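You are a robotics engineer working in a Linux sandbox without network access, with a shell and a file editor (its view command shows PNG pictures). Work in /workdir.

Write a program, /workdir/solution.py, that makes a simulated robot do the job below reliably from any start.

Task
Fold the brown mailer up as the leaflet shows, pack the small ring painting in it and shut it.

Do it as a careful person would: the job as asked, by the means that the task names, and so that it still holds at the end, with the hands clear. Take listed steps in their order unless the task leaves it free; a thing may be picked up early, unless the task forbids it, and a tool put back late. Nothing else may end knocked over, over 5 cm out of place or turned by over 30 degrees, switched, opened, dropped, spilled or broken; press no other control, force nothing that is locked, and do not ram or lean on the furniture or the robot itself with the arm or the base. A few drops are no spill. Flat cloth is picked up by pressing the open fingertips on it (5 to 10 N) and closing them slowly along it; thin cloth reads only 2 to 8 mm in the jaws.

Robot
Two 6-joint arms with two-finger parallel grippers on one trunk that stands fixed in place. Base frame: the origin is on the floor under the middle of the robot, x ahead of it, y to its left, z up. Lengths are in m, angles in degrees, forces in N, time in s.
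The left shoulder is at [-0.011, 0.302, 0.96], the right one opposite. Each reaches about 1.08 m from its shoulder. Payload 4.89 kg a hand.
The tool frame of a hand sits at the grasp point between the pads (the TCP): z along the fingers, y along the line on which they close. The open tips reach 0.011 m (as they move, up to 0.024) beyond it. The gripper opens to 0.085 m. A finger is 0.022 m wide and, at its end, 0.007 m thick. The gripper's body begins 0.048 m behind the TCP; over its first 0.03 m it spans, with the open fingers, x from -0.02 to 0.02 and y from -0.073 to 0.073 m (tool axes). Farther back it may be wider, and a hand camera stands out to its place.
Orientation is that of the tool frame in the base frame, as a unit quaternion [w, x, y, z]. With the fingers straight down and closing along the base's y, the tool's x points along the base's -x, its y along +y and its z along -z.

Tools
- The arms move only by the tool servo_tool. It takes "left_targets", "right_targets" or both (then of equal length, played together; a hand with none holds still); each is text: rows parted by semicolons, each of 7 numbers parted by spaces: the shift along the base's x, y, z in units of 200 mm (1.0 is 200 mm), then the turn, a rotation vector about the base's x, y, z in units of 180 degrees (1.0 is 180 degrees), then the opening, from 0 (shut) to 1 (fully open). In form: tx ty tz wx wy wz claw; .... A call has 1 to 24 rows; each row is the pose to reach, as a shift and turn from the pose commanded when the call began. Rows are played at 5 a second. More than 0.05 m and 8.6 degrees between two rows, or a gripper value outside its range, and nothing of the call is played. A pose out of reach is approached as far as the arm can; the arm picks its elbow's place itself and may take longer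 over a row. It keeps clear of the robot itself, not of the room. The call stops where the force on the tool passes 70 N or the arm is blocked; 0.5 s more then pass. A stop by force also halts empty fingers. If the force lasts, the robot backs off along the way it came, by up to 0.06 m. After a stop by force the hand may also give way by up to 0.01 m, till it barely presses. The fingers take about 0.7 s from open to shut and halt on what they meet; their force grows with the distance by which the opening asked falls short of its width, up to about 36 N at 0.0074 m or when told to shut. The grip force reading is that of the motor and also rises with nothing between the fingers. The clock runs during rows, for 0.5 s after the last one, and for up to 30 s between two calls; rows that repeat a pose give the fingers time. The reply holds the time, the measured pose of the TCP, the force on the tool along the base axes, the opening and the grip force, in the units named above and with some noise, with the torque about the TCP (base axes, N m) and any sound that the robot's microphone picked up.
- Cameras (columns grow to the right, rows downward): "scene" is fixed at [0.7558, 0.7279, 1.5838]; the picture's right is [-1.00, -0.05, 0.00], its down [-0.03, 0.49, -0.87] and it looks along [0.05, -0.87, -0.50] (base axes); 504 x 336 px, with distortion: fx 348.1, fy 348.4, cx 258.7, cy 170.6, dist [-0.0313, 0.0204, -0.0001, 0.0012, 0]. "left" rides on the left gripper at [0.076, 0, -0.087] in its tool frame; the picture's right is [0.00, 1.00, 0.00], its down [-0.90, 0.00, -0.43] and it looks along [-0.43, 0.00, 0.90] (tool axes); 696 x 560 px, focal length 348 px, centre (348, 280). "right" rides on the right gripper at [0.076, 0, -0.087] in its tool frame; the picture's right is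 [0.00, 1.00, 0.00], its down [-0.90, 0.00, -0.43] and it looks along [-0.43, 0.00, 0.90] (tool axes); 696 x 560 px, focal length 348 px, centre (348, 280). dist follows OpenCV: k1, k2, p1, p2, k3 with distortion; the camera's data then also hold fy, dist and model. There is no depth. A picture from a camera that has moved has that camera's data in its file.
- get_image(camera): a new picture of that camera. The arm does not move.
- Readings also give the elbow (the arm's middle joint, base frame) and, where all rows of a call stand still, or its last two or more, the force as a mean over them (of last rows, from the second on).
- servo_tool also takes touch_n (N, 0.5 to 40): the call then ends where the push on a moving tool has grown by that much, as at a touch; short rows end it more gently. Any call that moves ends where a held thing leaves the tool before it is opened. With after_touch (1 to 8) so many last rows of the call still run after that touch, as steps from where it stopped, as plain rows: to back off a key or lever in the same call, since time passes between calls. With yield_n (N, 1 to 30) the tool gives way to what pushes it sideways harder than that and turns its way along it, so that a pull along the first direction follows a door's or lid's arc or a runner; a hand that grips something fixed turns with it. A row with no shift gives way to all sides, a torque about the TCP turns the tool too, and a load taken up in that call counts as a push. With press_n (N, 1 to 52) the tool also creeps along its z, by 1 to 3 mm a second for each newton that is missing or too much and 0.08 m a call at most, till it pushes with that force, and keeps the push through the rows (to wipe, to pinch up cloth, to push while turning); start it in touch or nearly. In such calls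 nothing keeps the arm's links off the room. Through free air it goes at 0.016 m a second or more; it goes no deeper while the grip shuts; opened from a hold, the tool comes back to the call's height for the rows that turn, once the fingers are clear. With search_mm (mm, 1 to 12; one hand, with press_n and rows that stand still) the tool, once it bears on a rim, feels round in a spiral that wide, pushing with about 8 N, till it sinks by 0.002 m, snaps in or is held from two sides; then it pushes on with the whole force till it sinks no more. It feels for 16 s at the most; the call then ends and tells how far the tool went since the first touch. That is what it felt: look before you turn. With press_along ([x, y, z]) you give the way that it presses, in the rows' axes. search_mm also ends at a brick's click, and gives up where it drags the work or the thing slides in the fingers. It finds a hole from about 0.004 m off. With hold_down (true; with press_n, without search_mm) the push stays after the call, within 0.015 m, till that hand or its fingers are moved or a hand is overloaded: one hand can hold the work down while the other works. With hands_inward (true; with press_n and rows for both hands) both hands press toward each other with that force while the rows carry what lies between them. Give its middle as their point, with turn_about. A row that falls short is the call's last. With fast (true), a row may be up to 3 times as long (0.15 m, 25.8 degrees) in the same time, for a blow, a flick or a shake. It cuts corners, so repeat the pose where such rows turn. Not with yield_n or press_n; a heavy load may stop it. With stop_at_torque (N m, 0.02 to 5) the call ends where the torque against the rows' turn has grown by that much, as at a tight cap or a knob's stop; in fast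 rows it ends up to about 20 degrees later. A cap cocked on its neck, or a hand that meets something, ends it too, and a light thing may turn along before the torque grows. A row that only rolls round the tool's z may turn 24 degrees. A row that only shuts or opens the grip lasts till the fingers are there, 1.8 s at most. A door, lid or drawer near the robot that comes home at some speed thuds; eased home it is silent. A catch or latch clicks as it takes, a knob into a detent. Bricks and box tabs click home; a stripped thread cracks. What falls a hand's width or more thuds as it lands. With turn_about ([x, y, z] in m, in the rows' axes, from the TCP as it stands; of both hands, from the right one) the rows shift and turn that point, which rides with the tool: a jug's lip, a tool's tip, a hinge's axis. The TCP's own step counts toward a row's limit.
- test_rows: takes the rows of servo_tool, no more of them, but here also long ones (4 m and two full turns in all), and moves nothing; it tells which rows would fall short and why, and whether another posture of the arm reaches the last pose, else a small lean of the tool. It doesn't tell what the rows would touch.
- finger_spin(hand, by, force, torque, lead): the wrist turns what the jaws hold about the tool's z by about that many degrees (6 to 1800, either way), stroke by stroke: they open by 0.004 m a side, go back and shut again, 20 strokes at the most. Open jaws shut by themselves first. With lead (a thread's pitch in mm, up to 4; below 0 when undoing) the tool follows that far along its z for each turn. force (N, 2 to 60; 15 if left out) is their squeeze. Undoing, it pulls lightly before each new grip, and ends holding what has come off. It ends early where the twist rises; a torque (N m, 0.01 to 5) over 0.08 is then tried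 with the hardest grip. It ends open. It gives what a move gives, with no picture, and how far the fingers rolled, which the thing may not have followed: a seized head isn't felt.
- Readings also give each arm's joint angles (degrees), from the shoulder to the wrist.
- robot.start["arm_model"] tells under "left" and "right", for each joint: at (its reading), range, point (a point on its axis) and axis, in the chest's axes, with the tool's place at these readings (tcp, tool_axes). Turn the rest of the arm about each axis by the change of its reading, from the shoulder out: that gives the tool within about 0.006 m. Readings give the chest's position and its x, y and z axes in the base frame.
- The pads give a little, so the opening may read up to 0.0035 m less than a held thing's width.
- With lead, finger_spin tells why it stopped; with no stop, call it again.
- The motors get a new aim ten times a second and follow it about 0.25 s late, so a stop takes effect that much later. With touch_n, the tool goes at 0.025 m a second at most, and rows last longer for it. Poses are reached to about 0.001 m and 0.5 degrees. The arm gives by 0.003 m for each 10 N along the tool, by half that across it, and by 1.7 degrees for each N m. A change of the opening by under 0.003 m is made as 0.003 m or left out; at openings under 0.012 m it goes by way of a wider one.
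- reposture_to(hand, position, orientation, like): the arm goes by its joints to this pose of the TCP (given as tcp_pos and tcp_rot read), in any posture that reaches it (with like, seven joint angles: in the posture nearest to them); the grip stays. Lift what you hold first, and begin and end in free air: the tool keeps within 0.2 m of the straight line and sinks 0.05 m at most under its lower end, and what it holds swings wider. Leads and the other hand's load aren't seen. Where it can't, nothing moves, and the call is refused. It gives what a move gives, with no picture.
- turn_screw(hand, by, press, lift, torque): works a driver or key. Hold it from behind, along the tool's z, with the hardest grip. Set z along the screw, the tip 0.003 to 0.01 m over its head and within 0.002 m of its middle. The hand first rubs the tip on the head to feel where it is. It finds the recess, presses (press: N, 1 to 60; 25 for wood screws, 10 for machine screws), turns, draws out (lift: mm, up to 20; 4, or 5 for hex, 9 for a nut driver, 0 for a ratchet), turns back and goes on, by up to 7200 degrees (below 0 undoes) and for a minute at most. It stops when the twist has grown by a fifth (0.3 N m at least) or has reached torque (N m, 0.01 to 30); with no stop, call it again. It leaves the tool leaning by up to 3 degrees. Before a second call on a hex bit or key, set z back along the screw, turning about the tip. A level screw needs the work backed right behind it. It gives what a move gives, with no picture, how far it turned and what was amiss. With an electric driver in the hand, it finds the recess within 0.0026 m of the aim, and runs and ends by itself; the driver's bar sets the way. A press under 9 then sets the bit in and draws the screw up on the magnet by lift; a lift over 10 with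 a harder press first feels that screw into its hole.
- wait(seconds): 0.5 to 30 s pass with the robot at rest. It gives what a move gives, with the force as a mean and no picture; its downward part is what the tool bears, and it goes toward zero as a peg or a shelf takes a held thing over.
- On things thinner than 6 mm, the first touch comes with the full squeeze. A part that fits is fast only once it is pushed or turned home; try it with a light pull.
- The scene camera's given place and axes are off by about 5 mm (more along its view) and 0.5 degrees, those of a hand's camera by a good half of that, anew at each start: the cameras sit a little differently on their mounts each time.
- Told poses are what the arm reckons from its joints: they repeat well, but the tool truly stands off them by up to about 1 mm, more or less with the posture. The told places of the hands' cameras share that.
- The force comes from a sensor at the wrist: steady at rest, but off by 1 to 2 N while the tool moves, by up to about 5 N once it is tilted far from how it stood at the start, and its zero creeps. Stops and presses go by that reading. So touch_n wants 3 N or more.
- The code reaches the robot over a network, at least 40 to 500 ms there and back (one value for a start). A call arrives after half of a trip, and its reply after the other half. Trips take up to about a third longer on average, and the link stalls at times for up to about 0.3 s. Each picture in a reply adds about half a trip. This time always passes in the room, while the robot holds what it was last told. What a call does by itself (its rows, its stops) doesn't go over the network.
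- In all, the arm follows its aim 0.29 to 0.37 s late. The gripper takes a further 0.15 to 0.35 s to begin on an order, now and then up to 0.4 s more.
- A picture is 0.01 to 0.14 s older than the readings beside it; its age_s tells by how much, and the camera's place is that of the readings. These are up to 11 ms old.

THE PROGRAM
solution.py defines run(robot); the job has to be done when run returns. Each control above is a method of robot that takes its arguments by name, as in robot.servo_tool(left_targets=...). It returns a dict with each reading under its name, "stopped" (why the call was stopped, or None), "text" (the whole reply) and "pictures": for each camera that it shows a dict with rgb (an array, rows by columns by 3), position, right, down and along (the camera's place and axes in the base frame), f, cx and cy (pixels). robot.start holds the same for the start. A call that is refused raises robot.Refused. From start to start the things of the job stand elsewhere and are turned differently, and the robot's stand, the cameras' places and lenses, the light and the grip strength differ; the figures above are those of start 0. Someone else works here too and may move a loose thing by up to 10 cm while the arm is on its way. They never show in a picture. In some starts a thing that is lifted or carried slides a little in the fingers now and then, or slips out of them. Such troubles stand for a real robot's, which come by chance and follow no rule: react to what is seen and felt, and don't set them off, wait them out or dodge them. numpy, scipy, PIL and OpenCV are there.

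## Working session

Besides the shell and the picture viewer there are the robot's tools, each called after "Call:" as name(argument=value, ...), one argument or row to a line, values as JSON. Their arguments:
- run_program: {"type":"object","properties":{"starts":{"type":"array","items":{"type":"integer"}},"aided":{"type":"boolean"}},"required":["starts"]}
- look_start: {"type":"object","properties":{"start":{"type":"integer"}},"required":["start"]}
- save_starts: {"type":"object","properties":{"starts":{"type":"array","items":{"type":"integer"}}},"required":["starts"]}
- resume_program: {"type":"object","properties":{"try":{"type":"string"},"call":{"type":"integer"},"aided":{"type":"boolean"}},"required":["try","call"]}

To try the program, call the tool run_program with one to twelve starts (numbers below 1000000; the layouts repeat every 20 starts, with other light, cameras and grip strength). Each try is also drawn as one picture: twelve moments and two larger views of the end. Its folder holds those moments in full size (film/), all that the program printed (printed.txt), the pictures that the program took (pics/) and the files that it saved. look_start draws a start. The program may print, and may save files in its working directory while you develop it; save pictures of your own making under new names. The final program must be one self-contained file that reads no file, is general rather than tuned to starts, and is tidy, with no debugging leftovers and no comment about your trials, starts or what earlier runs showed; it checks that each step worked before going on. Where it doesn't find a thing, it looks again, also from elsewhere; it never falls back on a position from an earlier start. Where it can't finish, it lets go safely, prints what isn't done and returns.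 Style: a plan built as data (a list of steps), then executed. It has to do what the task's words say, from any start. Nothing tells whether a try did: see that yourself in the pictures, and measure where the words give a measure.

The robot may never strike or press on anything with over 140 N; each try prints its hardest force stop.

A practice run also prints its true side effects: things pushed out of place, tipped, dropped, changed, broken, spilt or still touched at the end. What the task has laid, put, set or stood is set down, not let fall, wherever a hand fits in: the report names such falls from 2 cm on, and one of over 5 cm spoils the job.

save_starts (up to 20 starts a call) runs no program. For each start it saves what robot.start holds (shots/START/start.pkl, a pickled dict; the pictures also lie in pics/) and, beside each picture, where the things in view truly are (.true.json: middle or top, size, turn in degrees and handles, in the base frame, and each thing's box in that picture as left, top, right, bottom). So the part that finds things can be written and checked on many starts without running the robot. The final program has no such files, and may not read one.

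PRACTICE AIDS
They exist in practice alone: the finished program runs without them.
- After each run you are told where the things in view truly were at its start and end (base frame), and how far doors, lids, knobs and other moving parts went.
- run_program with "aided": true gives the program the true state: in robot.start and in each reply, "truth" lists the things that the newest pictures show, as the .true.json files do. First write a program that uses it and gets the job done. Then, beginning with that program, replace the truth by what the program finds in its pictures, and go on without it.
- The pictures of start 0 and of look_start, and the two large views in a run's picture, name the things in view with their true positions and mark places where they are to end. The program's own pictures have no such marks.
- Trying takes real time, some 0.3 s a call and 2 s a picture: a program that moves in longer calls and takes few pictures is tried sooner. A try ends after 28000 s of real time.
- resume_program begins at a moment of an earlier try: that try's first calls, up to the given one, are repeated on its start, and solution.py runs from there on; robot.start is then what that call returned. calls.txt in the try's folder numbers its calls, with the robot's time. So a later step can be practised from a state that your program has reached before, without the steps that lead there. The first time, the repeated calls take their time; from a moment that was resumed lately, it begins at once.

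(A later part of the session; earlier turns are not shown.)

View /workdir/runs/141_start621/film.png

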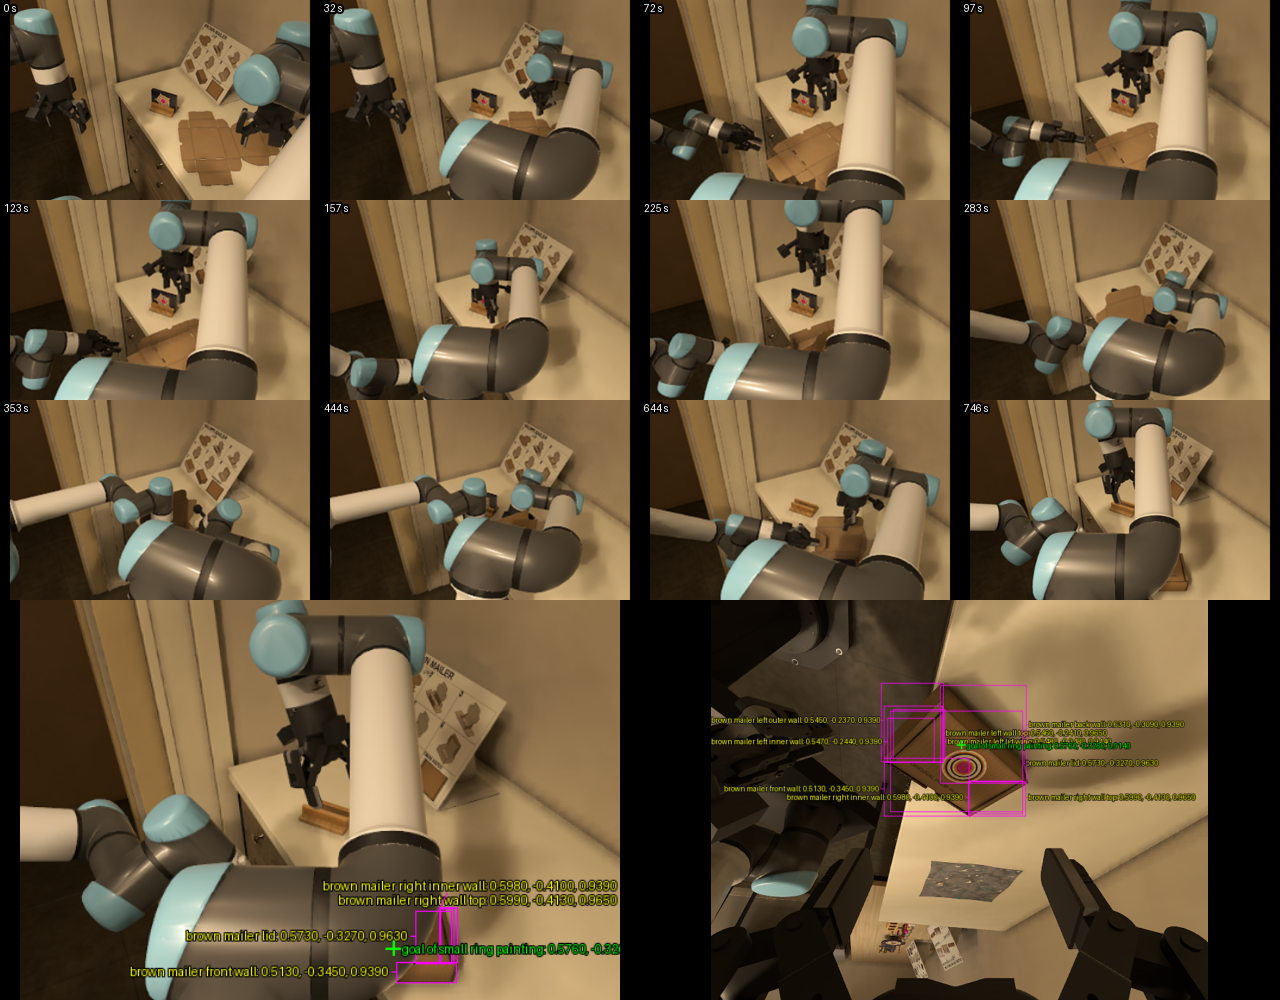

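View /workdir/v/leaf.png

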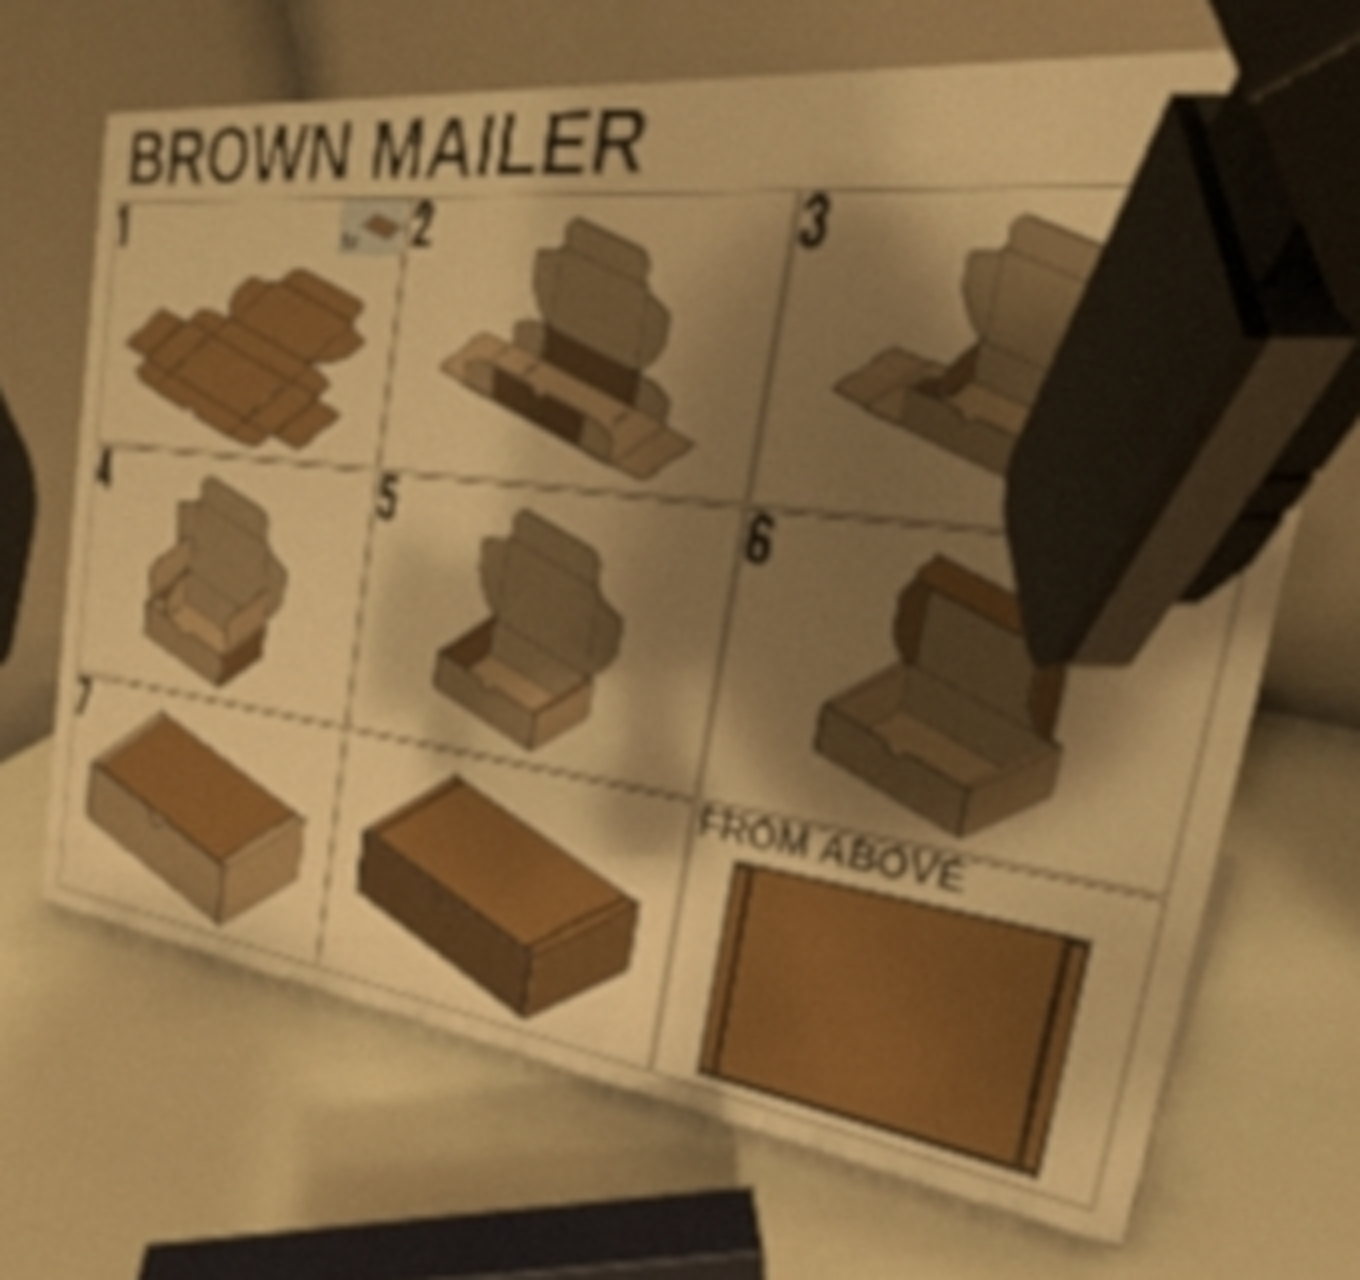

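Call:
run_program(
  starts=[702,704,705,708,711,713,714,715,716,718],
  aided=false,
)

```text
start 702: the program ran to its end; ended at 744 s after 321 calls; force stops 0; side effects: none; picture: runs/142_start702/film.png
truly, at the start (base frame, m): brown mailer middle [0.745, -0.301, 0.913], turned -132.0 degrees; small ring painting middle [0.99, -0.064, 0.967], turned -8.0 degrees; brown mailer inside top [0.748, -0.304, 0.914], turned -132.0 degrees; brown mailer right front ear middle [0.602, -0.329, 0.913], turned to -0.0 degrees (shut 90.0, open 0.0); brown mailer right inner wall middle [0.625, -0.434, 0.913], turned to 0.0 degrees (shut 90.0, open 0.0); brown mailer right wall top middle [0.645, -0.412, 0.913], turned to -0.0 degrees (shut 90.0, open 0.0); brown mailer right outer wall middle [0.665, -0.39, 0.913], turned to -0.0 degrees (shut 90.0, open 0.0); brown mailer front wall middle [0.68, -0.242, 0.913], turned to -0.0 degrees (shut 90.0, open 0.0); brown mailer right back ear middle [0.731, -0.446, 0.913], turned to -0.0 degrees (shut 90.0, open 0.0)
truly, at the end (base frame, m): brown mailer middle [0.614, -0.296, 0.912], turned -74.0 degrees; small ring painting middle [0.625, -0.294, 0.922], turned -74.0 degrees; brown mailer inside top [0.618, -0.295, 0.914], turned -74.0 degrees; brown mailer left wall top middle [0.589, -0.209, 0.965], turned to 92.7 degrees (shut 90.0, open 0.0); brown mailer left front ear middle [0.556, -0.219, 0.938], turned to 89.5 degrees (shut 90.0, open 0.0); brown mailer left outer wall middle [0.588, -0.206, 0.939], turned to 89.5 degrees (shut 90.0, open 0.0); brown mailer left lid wing middle [0.59, -0.217, 0.944], turned to 88.8 degrees (shut 90.0, open 0.0); brown mailer left inner wall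 middle [0.59, -0.213, 0.939], turned to 86.5 degrees (shut 90.0, open 0.0); brown mailer lid middle [0.614, -0.296, 0.963], turned to 90.8 degrees (shut 90.0, open 0.0); brown mailer front wall middle [0.555, -0.313, 0.939], turned to 89.0 degrees (shut 90.0, open 0.0); brown mailer back wall middle [0.673, -0.279, 0.939], turned to 91.4 degrees (shut 90.0, open 0.0); brown mailer right lid wing middle [0.637, -0.375, 0.944], turned to 88.8 degrees (shut 90.0, open 0.0); brown mailer right wall top middle [0.64, -0.382, 0.965], turned to 94.0 degrees (shut 90.0, open 0.0); brown mailer right front ear middle [0.606, -0.392, 0.938], turned to 89.5 degrees (shut 90.0, open 0.0); brown mailer right inner wall middle [0.638, -0.379, 0.939], turned to 85.3 degrees (shut 90.0, open 0.0); brown mailer right outer wall middle [0.64, -0.385, 0.939], turned to 89.5 degrees (shut 90.0, open 0.0)
truly, parts that move: brown mailer right front ear turns from 90 (shut) to 0 (open) degrees: -0 at the start, -6.7 to 141.5 on the way, 89.5 at the end; brown mailer right inner wall turns from 90 (shut) to 0 (open) degrees: 0 at the start, -0.8 to 109.3 on the way, 85.3 at the end; brown mailer right wall top turns from 90 (shut) to 0 (open) degrees: -0 at the start, -1.1 to 99.6 on the way, 94 at the end; brown mailer right outer wall turns from 90 (shut) to 0 (open) degrees: -0 at the start, -3.9 to 90.5 on the way, 89.5 at the end; brown mailer front wall turns from 90 (shut) to 0 (open) degrees: -0 at the start, -0.4 to 140.7 on the way, 89 at the end; brown mailer right back ear turns from 90 (shut) to 0 (open) degrees: -0 at the start, -7.4 to 141.8 on the way, 89.6 at the end; brown mailer back wall turns from 90 (shut) to 0 (open) degrees: -0.1 at the start, -0.2 to 141 on the way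, 91.4 at the end; brown mailer right lid wing turns from 90 (shut) to 0 (open) degrees: 0 at the start, 0 to 140.3 on the way, 88.8 at the end
The mailer is folded, packed and shut.

start 704: the program ran to its end; ended at 740 s after 334 calls; force stops 0; side effects: none; picture: runs/142_start704/film.png
truly, at the start (base frame, m): brown mailer middle [0.773, -0.383, 0.913], turned -46.0 degrees; small ring painting middle [0.978, -0.018, 0.967], turned 58.0 degrees; brown mailer inside top [0.776, -0.38, 0.914], turned -46.0 degrees; brown mailer left front ear middle [0.629, -0.358, 0.913], turned to -0.0 degrees (shut 90.0, open 0.0); brown mailer front wall middle [0.71, -0.444, 0.913], turned to -0.0 degrees (shut 90.0, open 0.0); brown mailer left wall top middle [0.669, -0.275, 0.913], turned to -0.0 degrees (shut 90.0, open 0.0); brown mailer left inner wall middle [0.649, -0.254, 0.913], turned to 0.0 degrees (shut 90.0, open 0.0); brown mailer left outer wall middle [0.69, -0.296, 0.913], turned to -0.0 degrees (shut 90.0, open 0.0); grey wiping cloth middle [0.448, -0.728, 0.912], its own corners [[0.241, -0.744, 0.912], [0.455, -0.927, 0.912], [0.643, -0.715, 0.912], [0.43, -0.532, 0.912]], 100% lying open; brown mailer right front ear middle [0.791, -0.528, 0.913], turned to -0.0 degrees (shut 90.0, open 0.0); brown mailer left back ear middle [0.755, -0.239, 0.913], turned to -0.0 degrees (shut 90.0, open 0.0); side cupboard drawer middle [0.635, -0.478, 0.753], slid to 0.0 (shut 0.0, open 0.4); brown mailer back wall middle [0.837, -0.322, 0.913], turned to -0.1 degrees (shut 90.0, open 0.0); brown mailer right outer wall middle [0.856, -0.47, 0.913], turned to -0.0 degrees (shut 90.0, open 0.0)
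truly, at the end (base frame, m): brown mailer middle [0.604, -0.296, 0.912], turned -74.0 degrees; brown mailer inside top [0.608, -0.295, 0.914], turned -74.0 degrees; brown mailer left wall top middle [0.58, -0.209, 0.965], turned to 94.5 degrees (shut 90.0, open 0.0); brown mailer left front ear middle [0.546, -0.218, 0.938], turned to 89.5 degrees (shut 90.0, open 0.0); brown mailer left outer wall middle [0.579, -0.206, 0.939], turned to 89.5 degrees (shut 90.0, open 0.0); brown mailer left lid wing middle [0.581, -0.217, 0.944], turned to 88.8 degrees (shut 90.0, open 0.0); brown mailer left inner wall middle [0.581, -0.213, 0.939], turned to 84.7 degrees (shut 90.0, open 0.0); brown mailer lid middle [0.604, -0.296, 0.963], turned to 90.8 degrees (shut 90.0, open 0.0); brown mailer front wall middle [0.544, -0.313, 0.939], turned to 89.2 degrees (shut 90.0, open 0.0); brown mailer tuck flap middle [0.547, -0.312, 0.938], turned to 88.7 degrees (shut 90.0, open 0.0); brown mailer back wall middle [0.663, -0.279, 0.939], turned to 91.2 degrees (shut 90.0, open 0.0); brown mailer right wall top middle [0.628, -0.383, 0.965], turned to 90.6 degrees (shut 90.0, open 0.0); brown mailer right inner wall middle [0.627, -0.379, 0.939], turned to 88.6 degrees (shut 90.0, open 0.0); brown mailer right outer wall middle [0.629, -0.386, 0.939], turned to 89.5 degrees (shut 90.0, open 0.0); brown mailer right back ear middle [0.661, -0.373, 0.937], turned to 89.5 degrees (shut 90.0, open 0.0); picture holder middle [0.979, -0.018, 0.928], turned 58.0 degrees
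truly, parts that move: brown mailer left front ear turns from 90 (shut) to 0 (open) degrees: -0 at the start, -8.9 to 140.8 on the way, 89.5 at the end; brown mailer front wall turns from 90 (shut) to 0 (open) degrees: -0 at the start, -0.2 to 140.5 on the way, 89.2 at the end; brown mailer left wall top turns from 90 (shut) to 0 (open) degrees: -0 at the start, -0 to 99.4 on the way, 94.5 at the end; brown mailer left inner wall turns from 90 (shut) to 0 (open) degrees: 0 at the start, -0.2 to 109.1 on the way, 84.7 at the end; brown mailer left outer wall turns from 90 (shut) to 0 (open) degrees: -0 at the start, -1.9 to 90.5 on the way, 89.5 at the end; brown mailer right front ear turns from 90 (shut) to 0 (open) degrees: -0 at the start, -6.6 to 138.5 on the way, 89.5 at the end; brown mailer left back ear turns from 90 (shut) to 0 (open) degrees: -0 at the start, -9.1 to 138.3 on the way, 89.5 at the end; side cupboard drawer slides from 0 (shut) to 400 (open) mm: 0 at the start, 0 to 0 on the way, 0 at the end
The mailer is folded, packed and shut.

start 705: the program ran to its end; ended at 756 s after 320 calls; force stops 0; side effects: none; picture: runs/142_start705/film.png
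truly, at the start (base frame, m): brown mailer middle [0.77, -0.292, 0.913], turned -150.0 degrees; small ring painting middle [0.903, -0.056, 0.967], turned 82.0 degrees; brown mailer inside top [0.772, -0.296, 0.914], turned -150.0 degrees; brown mailer right inner wall middle [0.615, -0.382, 0.913], turned to 0.0 degrees (shut 90.0, open 0.0); brown mailer right back ear middle [0.712, -0.426, 0.913], turned to -0.0 degrees (shut 90.0, open 0.0); brown mailer right wall top middle [0.64, -0.367, 0.913], turned to -0.0 degrees (shut 90.0, open 0.0); brown mailer right lid wing middle [0.77, -0.496, 0.913], turned to 0.0 degrees (shut 90.0, open 0.0); brown mailer right outer wall middle [0.666, -0.352, 0.913], turned to -0.0 degrees (shut 90.0, open 0.0); brown mailer right front ear middle [0.625, -0.275, 0.913], turned to -0.0 degrees (shut 90.0, open 0.0); grey wiping cloth middle [0.412, -0.763, 0.912], its own corners [[0.206, -0.78, 0.912], [0.42, -0.963, 0.912], [0.608, -0.75, 0.912], [0.394, -0.567, 0.912]], 100% lying open; brown mailer back wall middle [0.814, -0.369, 0.913], turned to -0.1 degrees (shut 90.0, open 0.0); brown mailer lid middle [0.857, -0.444, 0.913], turned to 0.0 degrees (shut 90.0, open 0.0); brown mailer tuck flap middle [0.898, -0.516, 0.912], turned to 0.0 degrees (shut 90.0, open 0.0); side cupboard drawer middle [0.6, -0.513, 0.753], slid to 0.0 (shut 0.0, open 0.4); brown mailer front wall middle [0.727, -0.216, 0.913], turned to -0.0 degrees (shut 90.0, open 0.0)
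truly, at the end (base frame, m): brown mailer middle [0.581, -0.329, 0.912], turned -73.0 degrees; small ring painting middle [0.59, -0.327, 0.922], turned 105.0 degrees; brown mailer inside top [0.584, -0.328, 0.914], turned -73.0 degrees; brown mailer left wall top middle [0.554, -0.243, 0.965], turned to 93.9 degrees (shut 90.0, open 0.0); brown mailer left front ear middle [0.521, -0.253, 0.938], turned to 89.5 degrees (shut 90.0, open 0.0); brown mailer left outer wall middle [0.553, -0.24, 0.939], turned to 89.5 degrees (shut 90.0, open 0.0); brown mailer left lid wing middle [0.555, -0.25, 0.944], turned to 88.8 degrees (shut 90.0, open 0.0); brown mailer left inner wall middle [0.555, -0.246, 0.939], turned to 85.3 degrees (shut 90.0, open 0.0); brown mailer front wall middle [0.521, -0.347, 0.939], turned to 89.2 degrees (shut 90.0, open 0.0); brown mailer lid middle [0.581, -0.329, 0.963], turned to 90.9 degrees (shut 90.0, open 0.0); brown mailer back wall middle [0.639, -0.311, 0.939], turned to 91.2 degrees (shut 90.0, open 0.0); brown mailer right lid wing middle [0.604, -0.408, 0.944], turned to 88.8 degrees (shut 90.0, open 0.0); brown mailer right wall top middle [0.607, -0.415, 0.965], turned to 93.9 degrees (shut 90.0, open 0.0); brown mailer right front ear middle [0.574, -0.425, 0.938], turned to 89.5 degrees (shut 90.0, open 0.0); brown mailer right inner wall middle [0.606, -0.411, 0.939], turned to 85.4 degrees (shut 90.0, open 0.0); brown mailer right outer wall middle [0.608, -0.418, 0.939], turned to 89.5 degrees (shut 90.0, open 0.0)
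truly, parts that move: brown mailer right inner wall turns from 90 (shut) to 0 (open) degrees: 0 at the start, -1.1 to 109.4 on the way, 85.4 at the end; brown mailer right back ear turns from 90 (shut) to 0 (open) degrees: -0 at the start, -5.4 to 141.9 on the way, 89.6 at the end; brown mailer right wall top turns from 90 (shut) to 0 (open) degrees: -0 at the start, -1.5 to 99.6 on the way, 93.9 at the end; brown mailer right lid wing turns from 90 (shut) to 0 (open) degrees: 0 at the start, 0 to 142.6 on the way, 88.8 at the end; brown mailer right outer wall turns from 90 (shut) to 0 (open) degrees: -0 at the start, -4.2 to 90.5 on the way, 89.5 at the end; brown mailer right front ear turns from 90 (shut) to 0 (open) degrees: -0 at the start, -5.1 to 140.3 on the way, 89.5 at the end; brown mailer back wall turns from 90 (shut) to 0 (open) degrees: -0.1 at the start, -0.2 to 139.9 on the way, 91.2 at the end; brown mailer lid turns from 90 (shut) to 0 (open) degrees: 0 at the start, -11.2 to 90.9 on the way, 90.9 at the end
The mailer is folded, packed and shut.

start 708: the program ran to its end; ended at 710 s after 315 calls; force stops 0; side effects: none; picture: runs/142_start708/film.png
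truly, at the start (base frame, m): brown mailer middle [0.823, -0.197, 0.913], turned 117.0 degrees; small ring painting middle [1.005, -0.012, 0.967], turned -161.0 degrees; brown mailer inside top [0.819, -0.199, 0.914], turned 117.0 degrees; brown mailer tuck flap middle [0.593, -0.312, 0.912], turned to 0.0 degrees (shut 90.0, open 0.0); brown mailer right lid wing middle [0.62, -0.186, 0.913], turned to 0.0 degrees (shut 90.0, open 0.0); brown mailer lid middle [0.667, -0.275, 0.913], turned to 0.0 degrees (shut 90.0, open 0.0); brown mailer right inner wall middle [0.743, -0.037, 0.913], turned to 0.0 degrees (shut 90.0, open 0.0); brown mailer left lid wing middle [0.711, -0.367, 0.913], turned to 0.0 degrees (shut 90.0, open 0.0); brown mailer right wall top middle [0.756, -0.063, 0.913], turned to -0.0 degrees (shut 90.0, open 0.0); brown mailer right back ear middle [0.693, -0.131, 0.913], turned to -0.0 degrees (shut 90.0, open 0.0); brown mailer back wall middle [0.744, -0.237, 0.913], turned to -0.1 degrees (shut 90.0, open 0.0); brown mailer right outer wall middle [0.769, -0.09, 0.913], turned to -0.0 degrees (shut 90.0, open 0.0); grey wiping cloth middle [0.518, -0.657, 0.912], its own corners [[0.312, -0.673, 0.912], [0.526, -0.857, 0.912], [0.714, -0.644, 0.912], [0.5, -0.461, 0.912]], 100% lying open; brown mailer left back ear middle [0.798, -0.341, 0.913], turned to -0.0 degrees (shut 90.0, open 0.0)
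truly, at the end (base frame, m): brown mailer middle [0.622, -0.29, 0.912], turned -74.0 degrees; small ring painting middle [0.63, -0.289, 0.922], turned -74.0 degrees; brown mailer left wall top middle [0.596, -0.204, 0.965], turned to 93.6 degrees (shut 90.0, open 0.0); brown mailer left outer wall middle [0.595, -0.2, 0.939], turned to 89.5 degrees (shut 90.0, open 0.0); brown mailer left lid wing middle [0.598, -0.211, 0.944], turned to 88.8 degrees (shut 90.0, open 0.0); brown mailer left inner wall middle [0.597, -0.207, 0.939], turned to 85.7 degrees (shut 90.0, open 0.0); brown mailer front wall middle [0.562, -0.308, 0.939], turned to 89.1 degrees (shut 90.0, open 0.0); brown mailer lid middle [0.622, -0.29, 0.963], turned to 90.9 degrees (shut 90.0, open 0.0); brown mailer back wall middle [0.68, -0.273, 0.939], turned to 91.3 degrees (shut 90.0, open 0.0); brown mailer right lid wing middle [0.644, -0.369, 0.944], turned to 88.8 degrees (shut 90.0, open 0.0); brown mailer right wall top middle [0.647, -0.377, 0.965], turned to 94.2 degrees (shut 90.0, open 0.0); brown mailer right front ear middle [0.614, -0.386, 0.938], turned to 89.5 degrees (shut 90.0, open 0.0); brown mailer right inner wall middle [0.646, -0.373, 0.939], turned to 85.0 degrees (shut 90.0, open 0.0); brown mailer right outer wall middle [0.648, -0.38, 0.939], turned to 89.5 degrees (shut 90.0, open 0.0); brown mailer right back ear middle [0.679, -0.367, 0.937], turned to 89.5 degrees (shut 90.0, open 0.0); side cupboard drawer middle [0.706, -0.407, 0.753], slid to 0.0 (shut 0.0, open 0.4)
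truly, parts that move: brown mailer tuck flap turns from 90 (shut) to 0 (open) degrees: 0 at the start, -0.1 to 121.2 on the way, 88.7 at the end; brown mailer right lid wing turns from 90 (shut) to 0 (open) degrees: 0 at the start, 0 to 141.1 on the way, 88.8 at the end; brown mailer lid turns from 90 (shut) to 0 (open) degrees: 0 at the start, -11 to 90.9 on the way, 90.9 at the end; brown mailer right inner wall turns from 90 (shut) to 0 (open) degrees: 0 at the start, -1 to 109.2 on the way, 85 at the end; brown mailer left lid wing turns from 90 (shut) to 0 (open) degrees: 0 at the start, -0.3 to 145.1 on the way, 88.8 at the end; brown mailer right wall top turns from 90 (shut) to 0 (open) degrees: -0 at the start, -1.4 to 99.6 on the way, 94.2 at the end; brown mailer right back ear turns from 90 (shut) to 0 (open) degrees: -0 at the start, -6 to 141.1 on the way, 89.5 at the end; brown mailer back wall turns from 90 (shut) to 0 (open) degrees: -0.1 at the start, -0.1 to 140.2 on the way, 91.3 at the end
The mailer is folded, packed and shut.

start 711: the program ran to its end; ended at 785 s after 317 calls; force stops 0; side effects: none; picture: runs/142_start711/film.png
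truly, at the start (base frame, m): brown mailer middle [0.726, -0.322, 0.913], turned 157.0 degrees; small ring painting middle [1.012, -0.063, 0.967], turned -55.0 degrees; brown mailer inside top [0.724, -0.325, 0.914], turned 157.0 degrees; brown mailer right back ear middle [0.584, -0.356, 0.913], turned to -0.0 degrees (shut 90.0, open 0.0); brown mailer right inner wall middle [0.561, -0.251, 0.913], turned to 0.0 degrees (shut 90.0, open 0.0); brown mailer right wall top middle [0.588, -0.263, 0.913], turned to -0.0 degrees (shut 90.0, open 0.0); brown mailer right lid wing middle [0.563, -0.444, 0.913], turned to 0.0 degrees (shut 90.0, open 0.0); brown mailer right outer wall middle [0.615, -0.275, 0.913], turned to -0.0 degrees (shut 90.0, open 0.0); brown mailer right front ear middle [0.652, -0.196, 0.913], turned to -0.0 degrees (shut 90.0, open 0.0); brown mailer back wall middle [0.691, -0.403, 0.913], turned to -0.1 degrees (shut 90.0, open 0.0); brown mailer lid middle [0.657, -0.482, 0.913], turned to 0.0 degrees (shut 90.0, open 0.0); brown mailer tuck flap middle [0.625, -0.558, 0.912], turned to 0.0 degrees (shut 90.0, open 0.0); brown mailer front wall middle [0.76, -0.241, 0.913], turned to -0.0 degrees (shut 90.0, open 0.0)
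truly, at the end (base frame, m): brown mailer left wall top middle [0.594, -0.201, 0.965], turned to 92.3 degrees (shut 90.0, open 0.0); brown mailer left outer wall middle [0.593, -0.198, 0.939], turned to 89.5 degrees (shut 90.0, open 0.0); brown mailer left lid wing middle [0.596, -0.209, 0.944], turned to 88.8 degrees (shut 90.0, open 0.0); brown mailer lid middle [0.621, -0.287, 0.963], turned to 90.9 degrees (shut 90.0, open 0.0); brown mailer front wall middle [0.561, -0.305, 0.939], turned to 89.2 degrees (shut 90.0, open 0.0); brown mailer back wall middle [0.679, -0.27, 0.939], turned to 91.2 degrees (shut 90.0, open 0.0); brown mailer right wall top middle [0.647, -0.374, 0.965], turned to 92.7 degrees (shut 90.0, open 0.0); brown mailer right inner wall middle [0.646, -0.37, 0.939], turned to 86.5 degrees (shut 90.0, open 0.0); brown mailer right outer wall middle [0.648, -0.377, 0.939], turned to 89.5 degrees (shut 90.0, open 0.0)
truly, parts that move: brown mailer right back ear turns from 90 (shut) to 0 (open) degrees: -0 at the start, -6.6 to 140.8 on the way, 89.6 at the end; brown mailer right inner wall turns from 90 (shut) to 0 (open) degrees: 0 at the start, -0.9 to 108.6 on the way, 86.5 at the end; brown mailer right wall top turns from 90 (shut) to 0 (open) degrees: -0 at the start, -1.2 to 99.6 on the way, 92.7 at the end; brown mailer right lid wing turns from 90 (shut) to 0 (open) degrees: 0 at the start, 0 to 143.2 on the way, 88.8 at the end; brown mailer right outer wall turns from 90 (shut) to 0 (open) degrees: -0 at the start, -4.1 to 90.5 on the way, 89.5 at the end; brown mailer right front ear turns from 90 (shut) to 0 (open) degrees: -0 at the start, -6.6 to 142.2 on the way, 89.5 at the end; brown mailer back wall turns from 90 (shut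) to 0 (open) degrees: -0.1 at the start, -0.2 to 140.8 on the way, 91.2 at the end; brown mailer lid turns from 90 (shut) to 0 (open) degrees: 0 at the start, -11.3 to 90.9 on the way, 90.9 at the end
The mailer is folded, packed and shut.

start 713: the program ran to its end; ended at 591 s after 252 calls; force stops 0; side effects: none; picture: runs/142_start713/film.png
truly, at the start (base frame, m): brown mailer middle [0.849, -0.273, 0.913], turned 97.0 degrees; small ring painting middle [1.049, -0.051, 0.967], turned 98.0 degrees; brown mailer inside top [0.845, -0.273, 0.914], turned 97.0 degrees; brown mailer tuck flap middle [0.594, -0.306, 0.912], turned to 0.0 degrees (shut 90.0, open 0.0); brown mailer lid middle [0.676, -0.296, 0.913], turned to 0.0 degrees (shut 90.0, open 0.0); brown mailer left lid wing middle [0.687, -0.396, 0.913], turned to 0.0 degrees (shut 90.0, open 0.0); brown mailer right lid wing middle [0.661, -0.195, 0.913], turned to 0.0 degrees (shut 90.0, open 0.0); brown mailer back wall middle [0.761, -0.284, 0.913], turned to -0.1 degrees (shut 90.0, open 0.0); brown mailer left back ear middle [0.778, -0.4, 0.913], turned to -0.0 degrees (shut 90.0, open 0.0); grey wiping cloth middle [0.518, -0.657, 0.912], its own corners [[0.312, -0.673, 0.912], [0.526, -0.857, 0.912], [0.714, -0.644, 0.912], [0.5, -0.461, 0.912]], 100% lying open; brown mailer right back ear middle [0.748, -0.168, 0.913], turned to -0.0 degrees (shut 90.0, open 0.0); brown mailer left outer wall middle [0.864, -0.392, 0.913], turned to -0.0 degrees (shut 90.0, open 0.0); brown mailer left wall top middle [0.868, -0.421, 0.913], turned to -0.0 degrees (shut 90.0, open 0.0)
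truly, at the end (base frame, m): brown mailer middle [0.885, -0.21, 0.912], turned -165.0 degrees; small ring painting middle [0.876, -0.162, 0.959], turned -165.0 degrees; brown mailer inside top [0.886, -0.214, 0.914], turned -165.0 degrees; brown mailer right lid wing middle [0.803, -0.297, 1.027], turned to 0.0 degrees (shut 90.0, open 0.0); brown mailer right wall top middle [0.798, -0.233, 0.965], turned to 92.0 degrees (shut 90.0, open 0.0); brown mailer tuck flap middle [0.902, -0.274, 1.108], turned to 0.0 degrees (shut 90.0, open 0.0); brown mailer right outer wall middle [0.794, -0.234, 0.939], turned to 89.5 degrees (shut 90.0, open 0.0); brown mailer right back ear middle [0.807, -0.266, 0.938], turned to 89.5 degrees (shut 90.0, open 0.0); brown mailer right inner wall middle [0.801, -0.232, 0.939], turned to 87.2 degrees (shut 90.0, open 0.0); brown mailer right front ear middle [0.789, -0.2, 0.938], turned to 89.5 degrees (shut 90.0, open 0.0); grey wiping cloth middle [0.518, -0.657, 0.912], its own corners [[0.312, -0.673, 0.912], [0.526, -0.857, 0.912], [0.714, -0.644, 0.912], [0.5, -0.461, 0.912]], 100% lying open
truly, parts that move: brown mailer tuck flap turns from 90 (shut) to 0 (open) degrees: 0 at the start, 0 to 0 on the way, 0 at the end; brown mailer lid turns from 90 (shut) to 0 (open) degrees: 0 at the start, -1.5 to 0.2 on the way, -1 at the end; brown mailer left lid wing turns from 90 (shut) to 0 (open) degrees: 0 at the start, -0.2 to 0.6 on the way, -0.2 at the end; brown mailer right lid wing turns from 90 (shut) to 0 (open) degrees: 0 at the start, 0 to 0 on the way, 0 at the end; brown mailer back wall turns from 90 (shut) to 0 (open) degrees: -0.1 at the start, -0.2 to 140.6 on the way, 89.4 at the end; brown mailer left back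 ear turns from 90 (shut) to 0 (open) degrees: -0 at the start, -9.8 to 140.7 on the way, 89.5 at the end; brown mailer right back ear turns from 90 (shut) to 0 (open) degrees: -0 at the start, -6.3 to 139.7 on the way, 89.5 at the end; brown mailer left outer wall turns from 90 (shut) to 0 (open) degrees: -0 at the start, -2.2 to 90.5 on the way, 89.5 at the end
lay the painting flat: the right arm finds no way to where it is needed
lay the painting flat: the right arm finds no way to where it is needed
lay the painting flat: the right arm finds no way to where it is needed
lay the painting flat: the right arm finds no way to where it is needed
lay the painting flat: the right arm finds no way to where it is needed
Not done: lay the painting flat; fold one wing of the lid in; fold the other wing in; fold the flap; shut the lid

start 714: the program ran to its end; ended at 717 s after 320 calls; force stops 0; side effects: none; picture: runs/142_start714/film.png
truly, at the start (base frame, m): brown mailer middle [0.695, -0.321, 0.912], turned -137.0 degrees; small ring painting middle [0.951, -0.121, 0.967], turned 147.0 degrees; brown mailer inside top [0.698, -0.323, 0.914], turned -137.0 degrees; brown mailer right inner wall middle [0.563, -0.442, 0.912], turned to 0.0 degrees (shut 90.0, open 0.0); brown mailer right back ear middle [0.668, -0.464, 0.912], turned to 0.0 degrees (shut 90.0, open 0.0); brown mailer right wall top middle [0.585, -0.422, 0.912], turned to 0.0 degrees (shut 90.0, open 0.0); brown mailer right outer wall middle [0.607, -0.402, 0.912], turned to 0.0 degrees (shut 90.0, open 0.0); brown mailer right lid wing middle [0.74, -0.519, 0.912], turned to 0.0 degrees (shut 90.0, open 0.0); brown mailer right front ear middle [0.551, -0.336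, 0.912], turned to -0.0 degrees (shut 90.0, open 0.0); brown mailer back wall middle [0.755, -0.386, 0.912], turned to -0.0 degrees (shut 90.0, open 0.0); brown mailer lid middle [0.813, -0.449, 0.912], turned to -0.0 degrees (shut 90.0, open 0.0); grey wiping cloth middle [0.412, -0.763, 0.912], its own corners [[0.206, -0.78, 0.912], [0.42, -0.963, 0.912], [0.608, -0.75, 0.912], [0.394, -0.567, 0.912]], 100% lying open; brown mailer front wall middle [0.636, -0.256, 0.912], turned to 0.0 degrees (shut 90.0, open 0.0); brown mailer tuck flap middle [0.869, -0.51, 0.912], turned to -0.0 degrees (shut 90.0, open 0.0); side cupboard drawer middle [0.6, -0.513, 0.753], slid to 0.0 (shut 0.0, open 0.4); brown mailer left lid wing middle [0.889, -0.382, 0.912], turned to 0.0 degrees (shut 90.0, open 0.0)
truly, at the end (base frame, m): brown mailer middle [0.591, -0.32, 0.912], turned -73.0 degrees; small ring painting middle [0.602, -0.318, 0.922], turned 105.0 degrees; brown mailer inside top [0.595, -0.318, 0.914], turned -73.0 degrees; brown mailer left wall top middle [0.565, -0.233, 0.965], turned to 93.5 degrees (shut 90.0, open 0.0); brown mailer left front ear middle [0.532, -0.243, 0.938], turned to 89.5 degrees (shut 90.0, open 0.0); brown mailer left outer wall middle [0.564, -0.23, 0.939], turned to 89.5 degrees (shut 90.0, open 0.0); brown mailer left lid wing middle [0.567, -0.241, 0.944], turned to 88.8 degrees (shut 90.0, open 0.0); brown mailer left inner wall middle [0.566, -0.237, 0.939], turned to 85.7 degrees (shut 90.0, open 0.0); brown mailer front wall middle [0.532, -0.338, 0.939], turned to 89.2 degrees (shut 90.0, open 0.0); brown mailer tuck flap middle [0.535, -0.337, 0.938], turned to 88.7 degrees (shut 90.0, open 0.0); brown mailer lid middle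 [0.592, -0.319, 0.963], turned to 90.9 degrees (shut 90.0, open 0.0); brown mailer back wall middle [0.65, -0.302, 0.939], turned to 91.2 degrees (shut 90.0, open 0.0); brown mailer right lid wing middle [0.615, -0.399, 0.944], turned to 88.8 degrees (shut 90.0, open 0.0); brown mailer right wall top middle [0.618, -0.406, 0.965], turned to 92.6 degrees (shut 90.0, open 0.0); brown mailer right front ear middle [0.585, -0.416, 0.938], turned to 89.5 degrees (shut 90.0, open 0.0); brown mailer right inner wall middle [0.617, -0.402, 0.939], turned to 86.6 degrees (shut 90.0, open 0.0)
truly, parts that move: brown mailer right inner wall turns from 90 (shut) to 0 (open) degrees: 0 at the start, -0.9 to 109.6 on the way, 86.6 at the end; brown mailer right back ear turns from 90 (shut) to 0 (open) degrees: 0 at the start, -6.9 to 141 on the way, 89.5 at the end; brown mailer right wall top turns from 90 (shut) to 0 (open) degrees: 0 at the start, -1.3 to 99.4 on the way, 92.6 at the end; brown mailer right outer wall turns from 90 (shut) to 0 (open) degrees: 0 at the start, -4.1 to 90.5 on the way, 89.5 at the end; brown mailer right lid wing turns from 90 (shut) to 0 (open) degrees: 0 at the start, 0 to 139.8 on the way, 88.8 at the end; brown mailer right front ear turns from 90 (shut) to 0 (open) degrees: -0 at the start, -6.6 to 139.5 on the way, 89.5 at the end; brown mailer back wall turns from 90 (shut) to 0 (open) degrees: -0 at the start, -0.1 to 140.8 on the way, 91.2 at the end; brown mailer lid turns from 90 (shut) to 0 (open) degrees: -0 at the start, -10.5 to 90.9 on the way, 90.9 at the end
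The mailer is folded, packed and shut.

start 715: the program ran to its end; ended at 728 s after 313 calls; force stops 0; side effects: none; picture: runs/142_start715/film.png
truly, at the start (base frame, m): brown mailer middle [0.702, -0.347, 0.913], turned 145.0 degrees; small ring painting middle [0.953, -0.108, 0.967], turned 22.0 degrees; brown mailer inside top [0.699, -0.35, 0.914], turned 145.0 degrees; brown mailer right lid wing middle [0.517, -0.432, 0.913], turned to -0.0 degrees (shut 90.0, open 0.0); brown mailer tuck flap middle [0.554, -0.557, 0.913], turned to 0.0 degrees (shut 90.0, open 0.0); brown mailer lid middle [0.601, -0.489, 0.913], turned to 0.0 degrees (shut 90.0, open 0.0); brown mailer right back ear middle [0.556, -0.35, 0.913], turned to -0.0 degrees (shut 90.0, open 0.0); brown mailer back wall middle [0.651, -0.419, 0.913], turned to -0.1 degrees (shut 90.0, open 0.0); brown mailer left lid wing middle [0.683, -0.549, 0.913], turned to -0.0 degrees (shut 90.0, open 0.0); brown mailer right outer wall middle [0.604, -0.277, 0.913], turned to -0.1 degrees (shut 90.0, open 0.0); brown mailer right wall top middle [0.579, -0.26, 0.913], turned to -0.0 degrees (shut 90.0, open 0.0); brown mailer left back ear middle [0.747, -0.485, 0.913], turned to -0.0 degrees (shut 90.0, open 0.0); brown mailer right inner wall middle [0.555, -0.243, 0.913], turned to 0.0 degrees (shut 90.0, open 0.0); grey wiping cloth middle [0.412, -0.763, 0.912], its own corners [[0.206, -0.78, 0.912], [0.42, -0.963, 0.912], [0.608, -0.75, 0.912], [0.394, -0.567, 0.912]], 100% lying open; brown mailer left outer wall middle [0.8, -0.416, 0.913], turned to -0.0 degrees (shut 90.0, open 0.0); brown mailer right front ear middle [0.656, -0.208, 0.913], turned to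 -0.0 degrees (shut 90.0, open 0.0)
truly, at the end (base frame, m): brown mailer left wall top middle [0.549, -0.24, 0.965], turned to 93.4 degrees (shut 90.0, open 0.0); brown mailer left outer wall middle [0.549, -0.237, 0.939], turned to 89.5 degrees (shut 90.0, open 0.0); brown mailer left lid wing middle [0.551, -0.248, 0.944], turned to 88.8 degrees (shut 90.0, open 0.0); brown mailer lid middle [0.577, -0.326, 0.963], turned to 90.8 degrees (shut 90.0, open 0.0); brown mailer front wall middle [0.517, -0.345, 0.939], turned to 89.2 degrees (shut 90.0, open 0.0); brown mailer back wall middle [0.634, -0.308, 0.939], turned to 91.2 degrees (shut 90.0, open 0.0); brown mailer right wall top middle [0.603, -0.413, 0.965], turned to 92.4 degrees (shut 90.0, open 0.0); brown mailer right inner wall middle [0.602, -0.409, 0.939], turned to 86.8 degrees (shut 90.0, open 0.0); brown mailer right outer wall middle [0.604, -0.416, 0.939], turned to 89.5 degrees (shut 90.0, open 0.0); picture holder middle [0.953, -0.11, 0.928], turned 25.0 degrees
truly, parts that move: brown mailer right lid wing turns from 90 (shut) to 0 (open) degrees: -0 at the start, -0 to 138.4 on the way, 88.8 at the end; brown mailer tuck flap turns from 90 (shut) to 0 (open) degrees: 0 at the start, -0.7 to 119.4 on the way, 88.7 at the end; brown mailer lid turns from 90 (shut) to 0 (open) degrees: 0 at the start, -10.8 to 90.8 on the way, 90.8 at the end; brown mailer right back ear turns from 90 (shut) to 0 (open) degrees: -0 at the start, -6.7 to 142.7 on the way, 89.6 at the end; brown mailer back wall turns from 90 (shut) to 0 (open) degrees: -0.1 at the start, -0.1 to 140.8 on the way, 91.2 at the end; brown mailer left lid wing turns from 90 (shut) to 0 (open) degrees: -0 at the start, -0.1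 to 147.6 on the way, 88.8 at the end; brown mailer right outer wall turns from 90 (shut) to 0 (open) degrees: -0.1 at the start, -3.5 to 90.5 on the way, 89.5 at the end; brown mailer right wall top turns from 90 (shut) to 0 (open) degrees: -0 at the start, -1.5 to 99.5 on the way, 92.4 at the end
The mailer is folded, packed and shut.

start 716: the program ran to its end; ended at 848 s after 334 calls; force stops 0; side effects: none; picture: runs/142_start716/film.png
truly, at the start (base frame, m): brown mailer middle [0.725, -0.369, 0.912], turned -135.0 degrees; small ring painting middle [0.969, -0.001, 0.967], turned 99.0 degrees; brown mailer inside top [0.728, -0.372, 0.914], turned -135.0 degrees; brown mailer right front ear middle [0.581, -0.39, 0.912], turned to -0.0 degrees (shut 90.0, open 0.0); brown mailer right inner wall middle [0.598, -0.496, 0.912], turned to 0.0 degrees (shut 90.0, open 0.0); brown mailer right wall top middle [0.619, -0.475, 0.912], turned to 0.0 degrees (shut 90.0, open 0.0); brown mailer right outer wall middle [0.64, -0.454, 0.912], turned to 0.0 degrees (shut 90.0, open 0.0); brown mailer right back ear middle [0.703, -0.513, 0.912], turned to 0.0 degrees (shut 90.0, open 0.0); brown mailer front wall middle [0.663, -0.307, 0.912], turned to 0.0 degrees (shut 90.0, open 0.0); grey wiping cloth middle [0.412, -0.763, 0.912], its own corners [[0.206, -0.78, 0.912], [0.42, -0.963, 0.912], [0.608, -0.75, 0.912], [0.394, -0.567, 0.912]], 100% lying open; brown mailer back wall middle [0.787, -0.432, 0.912], turned to -0.0 degrees (shut 90.0, open 0.0); brown mailer right lid wing middle [0.778, -0.566, 0.912], turned to 0.0 degrees (shut 90.0, open 0.0); side cupboard drawer middle [0.6, -0.513, 0.753], slid to 0.0 (shut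 0.0, open 0.4)
truly, at the end (base frame, m): brown mailer middle [0.62, -0.286, 0.912], turned -74.0 degrees; small ring painting middle [0.63, -0.286, 0.922], turned -75.0 degrees; brown mailer inside top [0.624, -0.285, 0.914], turned -74.0 degrees; brown mailer left wall top middle [0.595, -0.2, 0.965], turned to 92.6 degrees (shut 90.0, open 0.0); brown mailer left outer wall middle [0.594, -0.196, 0.939], turned to 89.5 degrees (shut 90.0, open 0.0); brown mailer left inner wall middle [0.596, -0.203, 0.939], turned to 86.7 degrees (shut 90.0, open 0.0); brown mailer left lid wing middle [0.597, -0.207, 0.944], turned to 88.8 degrees (shut 90.0, open 0.0); brown mailer front wall middle [0.56, -0.303, 0.939], turned to 89.1 degrees (shut 90.0, open 0.0); brown mailer lid middle [0.62, -0.286, 0.963], turned to 90.9 degrees (shut 90.0, open 0.0); brown mailer back wall middle [0.678, -0.27, 0.939], turned to 91.3 degrees (shut 90.0, open 0.0); brown mailer right wall top middle [0.644, -0.373, 0.965], turned to 90.6 degrees (shut 90.0, open 0.0); brown mailer right front ear middle [0.611, -0.383, 0.938], turned to 89.5 degrees (shut 90.0, open 0.0); brown mailer right inner wall middle [0.643, -0.37, 0.939], turned to 88.6 degrees (shut 90.0, open 0.0); brown mailer right outer wall middle [0.645, -0.376, 0.939], turned to 89.5 degrees (shut 90.0, open 0.0); brown mailer right back ear middle [0.677, -0.364, 0.937], turned to 89.5 degrees (shut 90.0, open 0.0); picture holder middle [0.969, -0.001, 0.928], turned 99.0 degrees
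truly, parts that move: brown mailer right front ear turns from 90 (shut) to 0 (open) degrees: -0 at the start, -5 to 139.1 on the way, 89.5 at the end; brown mailer right inner wall turns from 90 (shut) to 0 (open) degrees: 0 at the start, -1.2 to 109.2 on the way, 88.6 at the end; brown mailer right wall top turns from 90 (shut) to 0 (open) degrees: 0 at the start, -1.6 to 99.5 on the way, 90.6 at the end; brown mailer right outer wall turns from 90 (shut) to 0 (open) degrees: 0 at the start, -4.5 to 90.5 on the way, 89.5 at the end; brown mailer right back ear turns from 90 (shut) to 0 (open) degrees: 0 at the start, -6.6 to 142.7 on the way, 89.5 at the end; brown mailer front wall turns from 90 (shut) to 0 (open) degrees: 0 at the start, -0.1 to 139.8 on the way, 89.1 at the end; brown mailer back wall turns from 90 (shut) to 0 (open) degrees: -0 at the start, -0.3 to 140.6 on the way, 91.3 at the end; brown mailer right lid wing turns from 90 (shut) to 0 (open) degrees: 0 at the start, 0 to 141 on the way, 88.8 at the end
fold the other two ears in: the mailer is no longer where it was
The mailer is folded, packed and shut.

start 718: the program ran to its end; ended at 747 s after 311 calls; force stops 0; side effects: none; picture: runs/142_start718/film.png
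truly, at the start (base frame, m): brown mailer middle [0.693, -0.32, 0.913], turned -170.0 degrees; small ring painting middle [0.918, -0.092, 0.967], turned 31.0 degrees; brown mailer inside top [0.694, -0.323, 0.914], turned -170.0 degrees; brown mailer right back ear middle [0.593, -0.425, 0.913], turned to -0.0 degrees (shut 90.0, open 0.0); brown mailer right inner wall middle [0.516, -0.351, 0.913], turned to 0.0 degrees (shut 90.0, open 0.0); brown mailer right lid wing middle [0.624, -0.511, 0.913], turned to 0.0 degrees (shut 90.0, open 0.0); brown mailer right wall top middle [0.545, -0.346, 0.913], turned to -0.0 degrees (shut 90.0, open 0.0); brown mailer right outer wall middle [0.575, -0.34, 0.913], turned to -0.0 degrees (shut 90.0, open 0.0); brown mailer back wall middle [0.708, -0.406, 0.913], turned to -0.1 degrees (shut 90.0, open 0.0); brown mailer lid middle [0.723, -0.491, 0.913], turned to 0.0 degrees (shut 90.0, open 0.0); brown mailer right front ear middle [0.562, -0.255, 0.913], turned to -0.0 degrees (shut 90.0, open 0.0); brown mailer tuck flap middle [0.738, -0.573, 0.912], turned to 0.0 degrees (shut 90.0, open 0.0); brown mailer front wall middle [0.678, -0.233, 0.913], turned to -0.0 degrees (shut 90.0, open 0.0); grey wiping cloth middle [0.412, -0.763, 0.912], its own corners [[0.206, -0.78, 0.912], [0.42, -0.963, 0.912], [0.608, -0.75, 0.912], [0.394, -0.567, 0.912]], 100% lying open; brown mailer left lid wing middle [0.823, -0.475, 0.913], turned to 0.0 degrees (shut 90.0, open 0.0); brown mailer left back ear middle [0.823, -0.384, 0.913], turned to -0.0 degrees (shut 90.0, open 0.0)
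truly, at the end (base frame, m): brown mailer left wall top middle [0.551, -0.245, 0.965], turned to 93.8 degrees (shut 90.0, open 0.0); brown mailer left outer wall middle [0.55, -0.242, 0.939], turned to 89.5 degrees (shut 90.0, open 0.0); brown mailer left lid wing middle [0.552, -0.253, 0.944], turned to 88.8 degrees (shut 90.0, open 0.0); brown mailer lid middle [0.575, -0.332, 0.963], turned to 90.8 degrees (shut 90.0, open 0.0); brown mailer front wall middle [0.515, -0.348, 0.939], turned to 89.1 degrees (shut 90.0, open 0.0); brown mailer back wall middle [0.634, -0.315, 0.939], turned to 91.4 degrees (shut 90.0, open 0.0); brown mailer right wall top middle [0.599, -0.419, 0.965], turned to 92.7 degrees (shut 90.0, open 0.0); brown mailer right inner wall middle [0.598, -0.415, 0.939], turned to 86.6 degrees (shut 90.0, open 0.0); brown mailer right outer wall middle [0.6, -0.422, 0.939], turned to 89.5 degrees (shut 90.0, open 0.0); picture holder middle [0.918, -0.092, 0.928], turned 31.0 degrees
truly, parts that move: brown mailer right back ear turns from 90 (shut) to 0 (open) degrees: -0 at the start, -7.8 to 142.1 on the way, 89.6 at the end; brown mailer right inner wall turns from 90 (shut) to 0 (open) degrees: 0 at the start, -0.6 to 109 on the way, 86.6 at the end; brown mailer right lid wing turns from 90 (shut) to 0 (open) degrees: 0 at the start, 0 to 143.3 on the way, 88.8 at the end; brown mailer right wall top turns from 90 (shut) to 0 (open) degrees: -0 at the start, -0.9 to 99.6 on the way, 92.7 at the end; brown mailer right outer wall turns from 90 (shut) to 0 (open) degrees: -0 at the start, -3.4 to 90.5 on the way, 89.5 at the end; brown mailer back wall turns from 90 (shut) to 0 (open) degrees: -0.1 at the start, -0.5 to 141.4 on the way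, 91.4 at the end; brown mailer lid turns from 90 (shut) to 0 (open) degrees: 0 at the start, -11.3 to 90.8 on the way, 90.8 at the end; brown mailer right front ear turns from 90 (shut) to 0 (open) degrees: -0 at the start, -6.6 to 139.9 on the way, 89.5 at the end
The mailer is folded, packed and shut.
```

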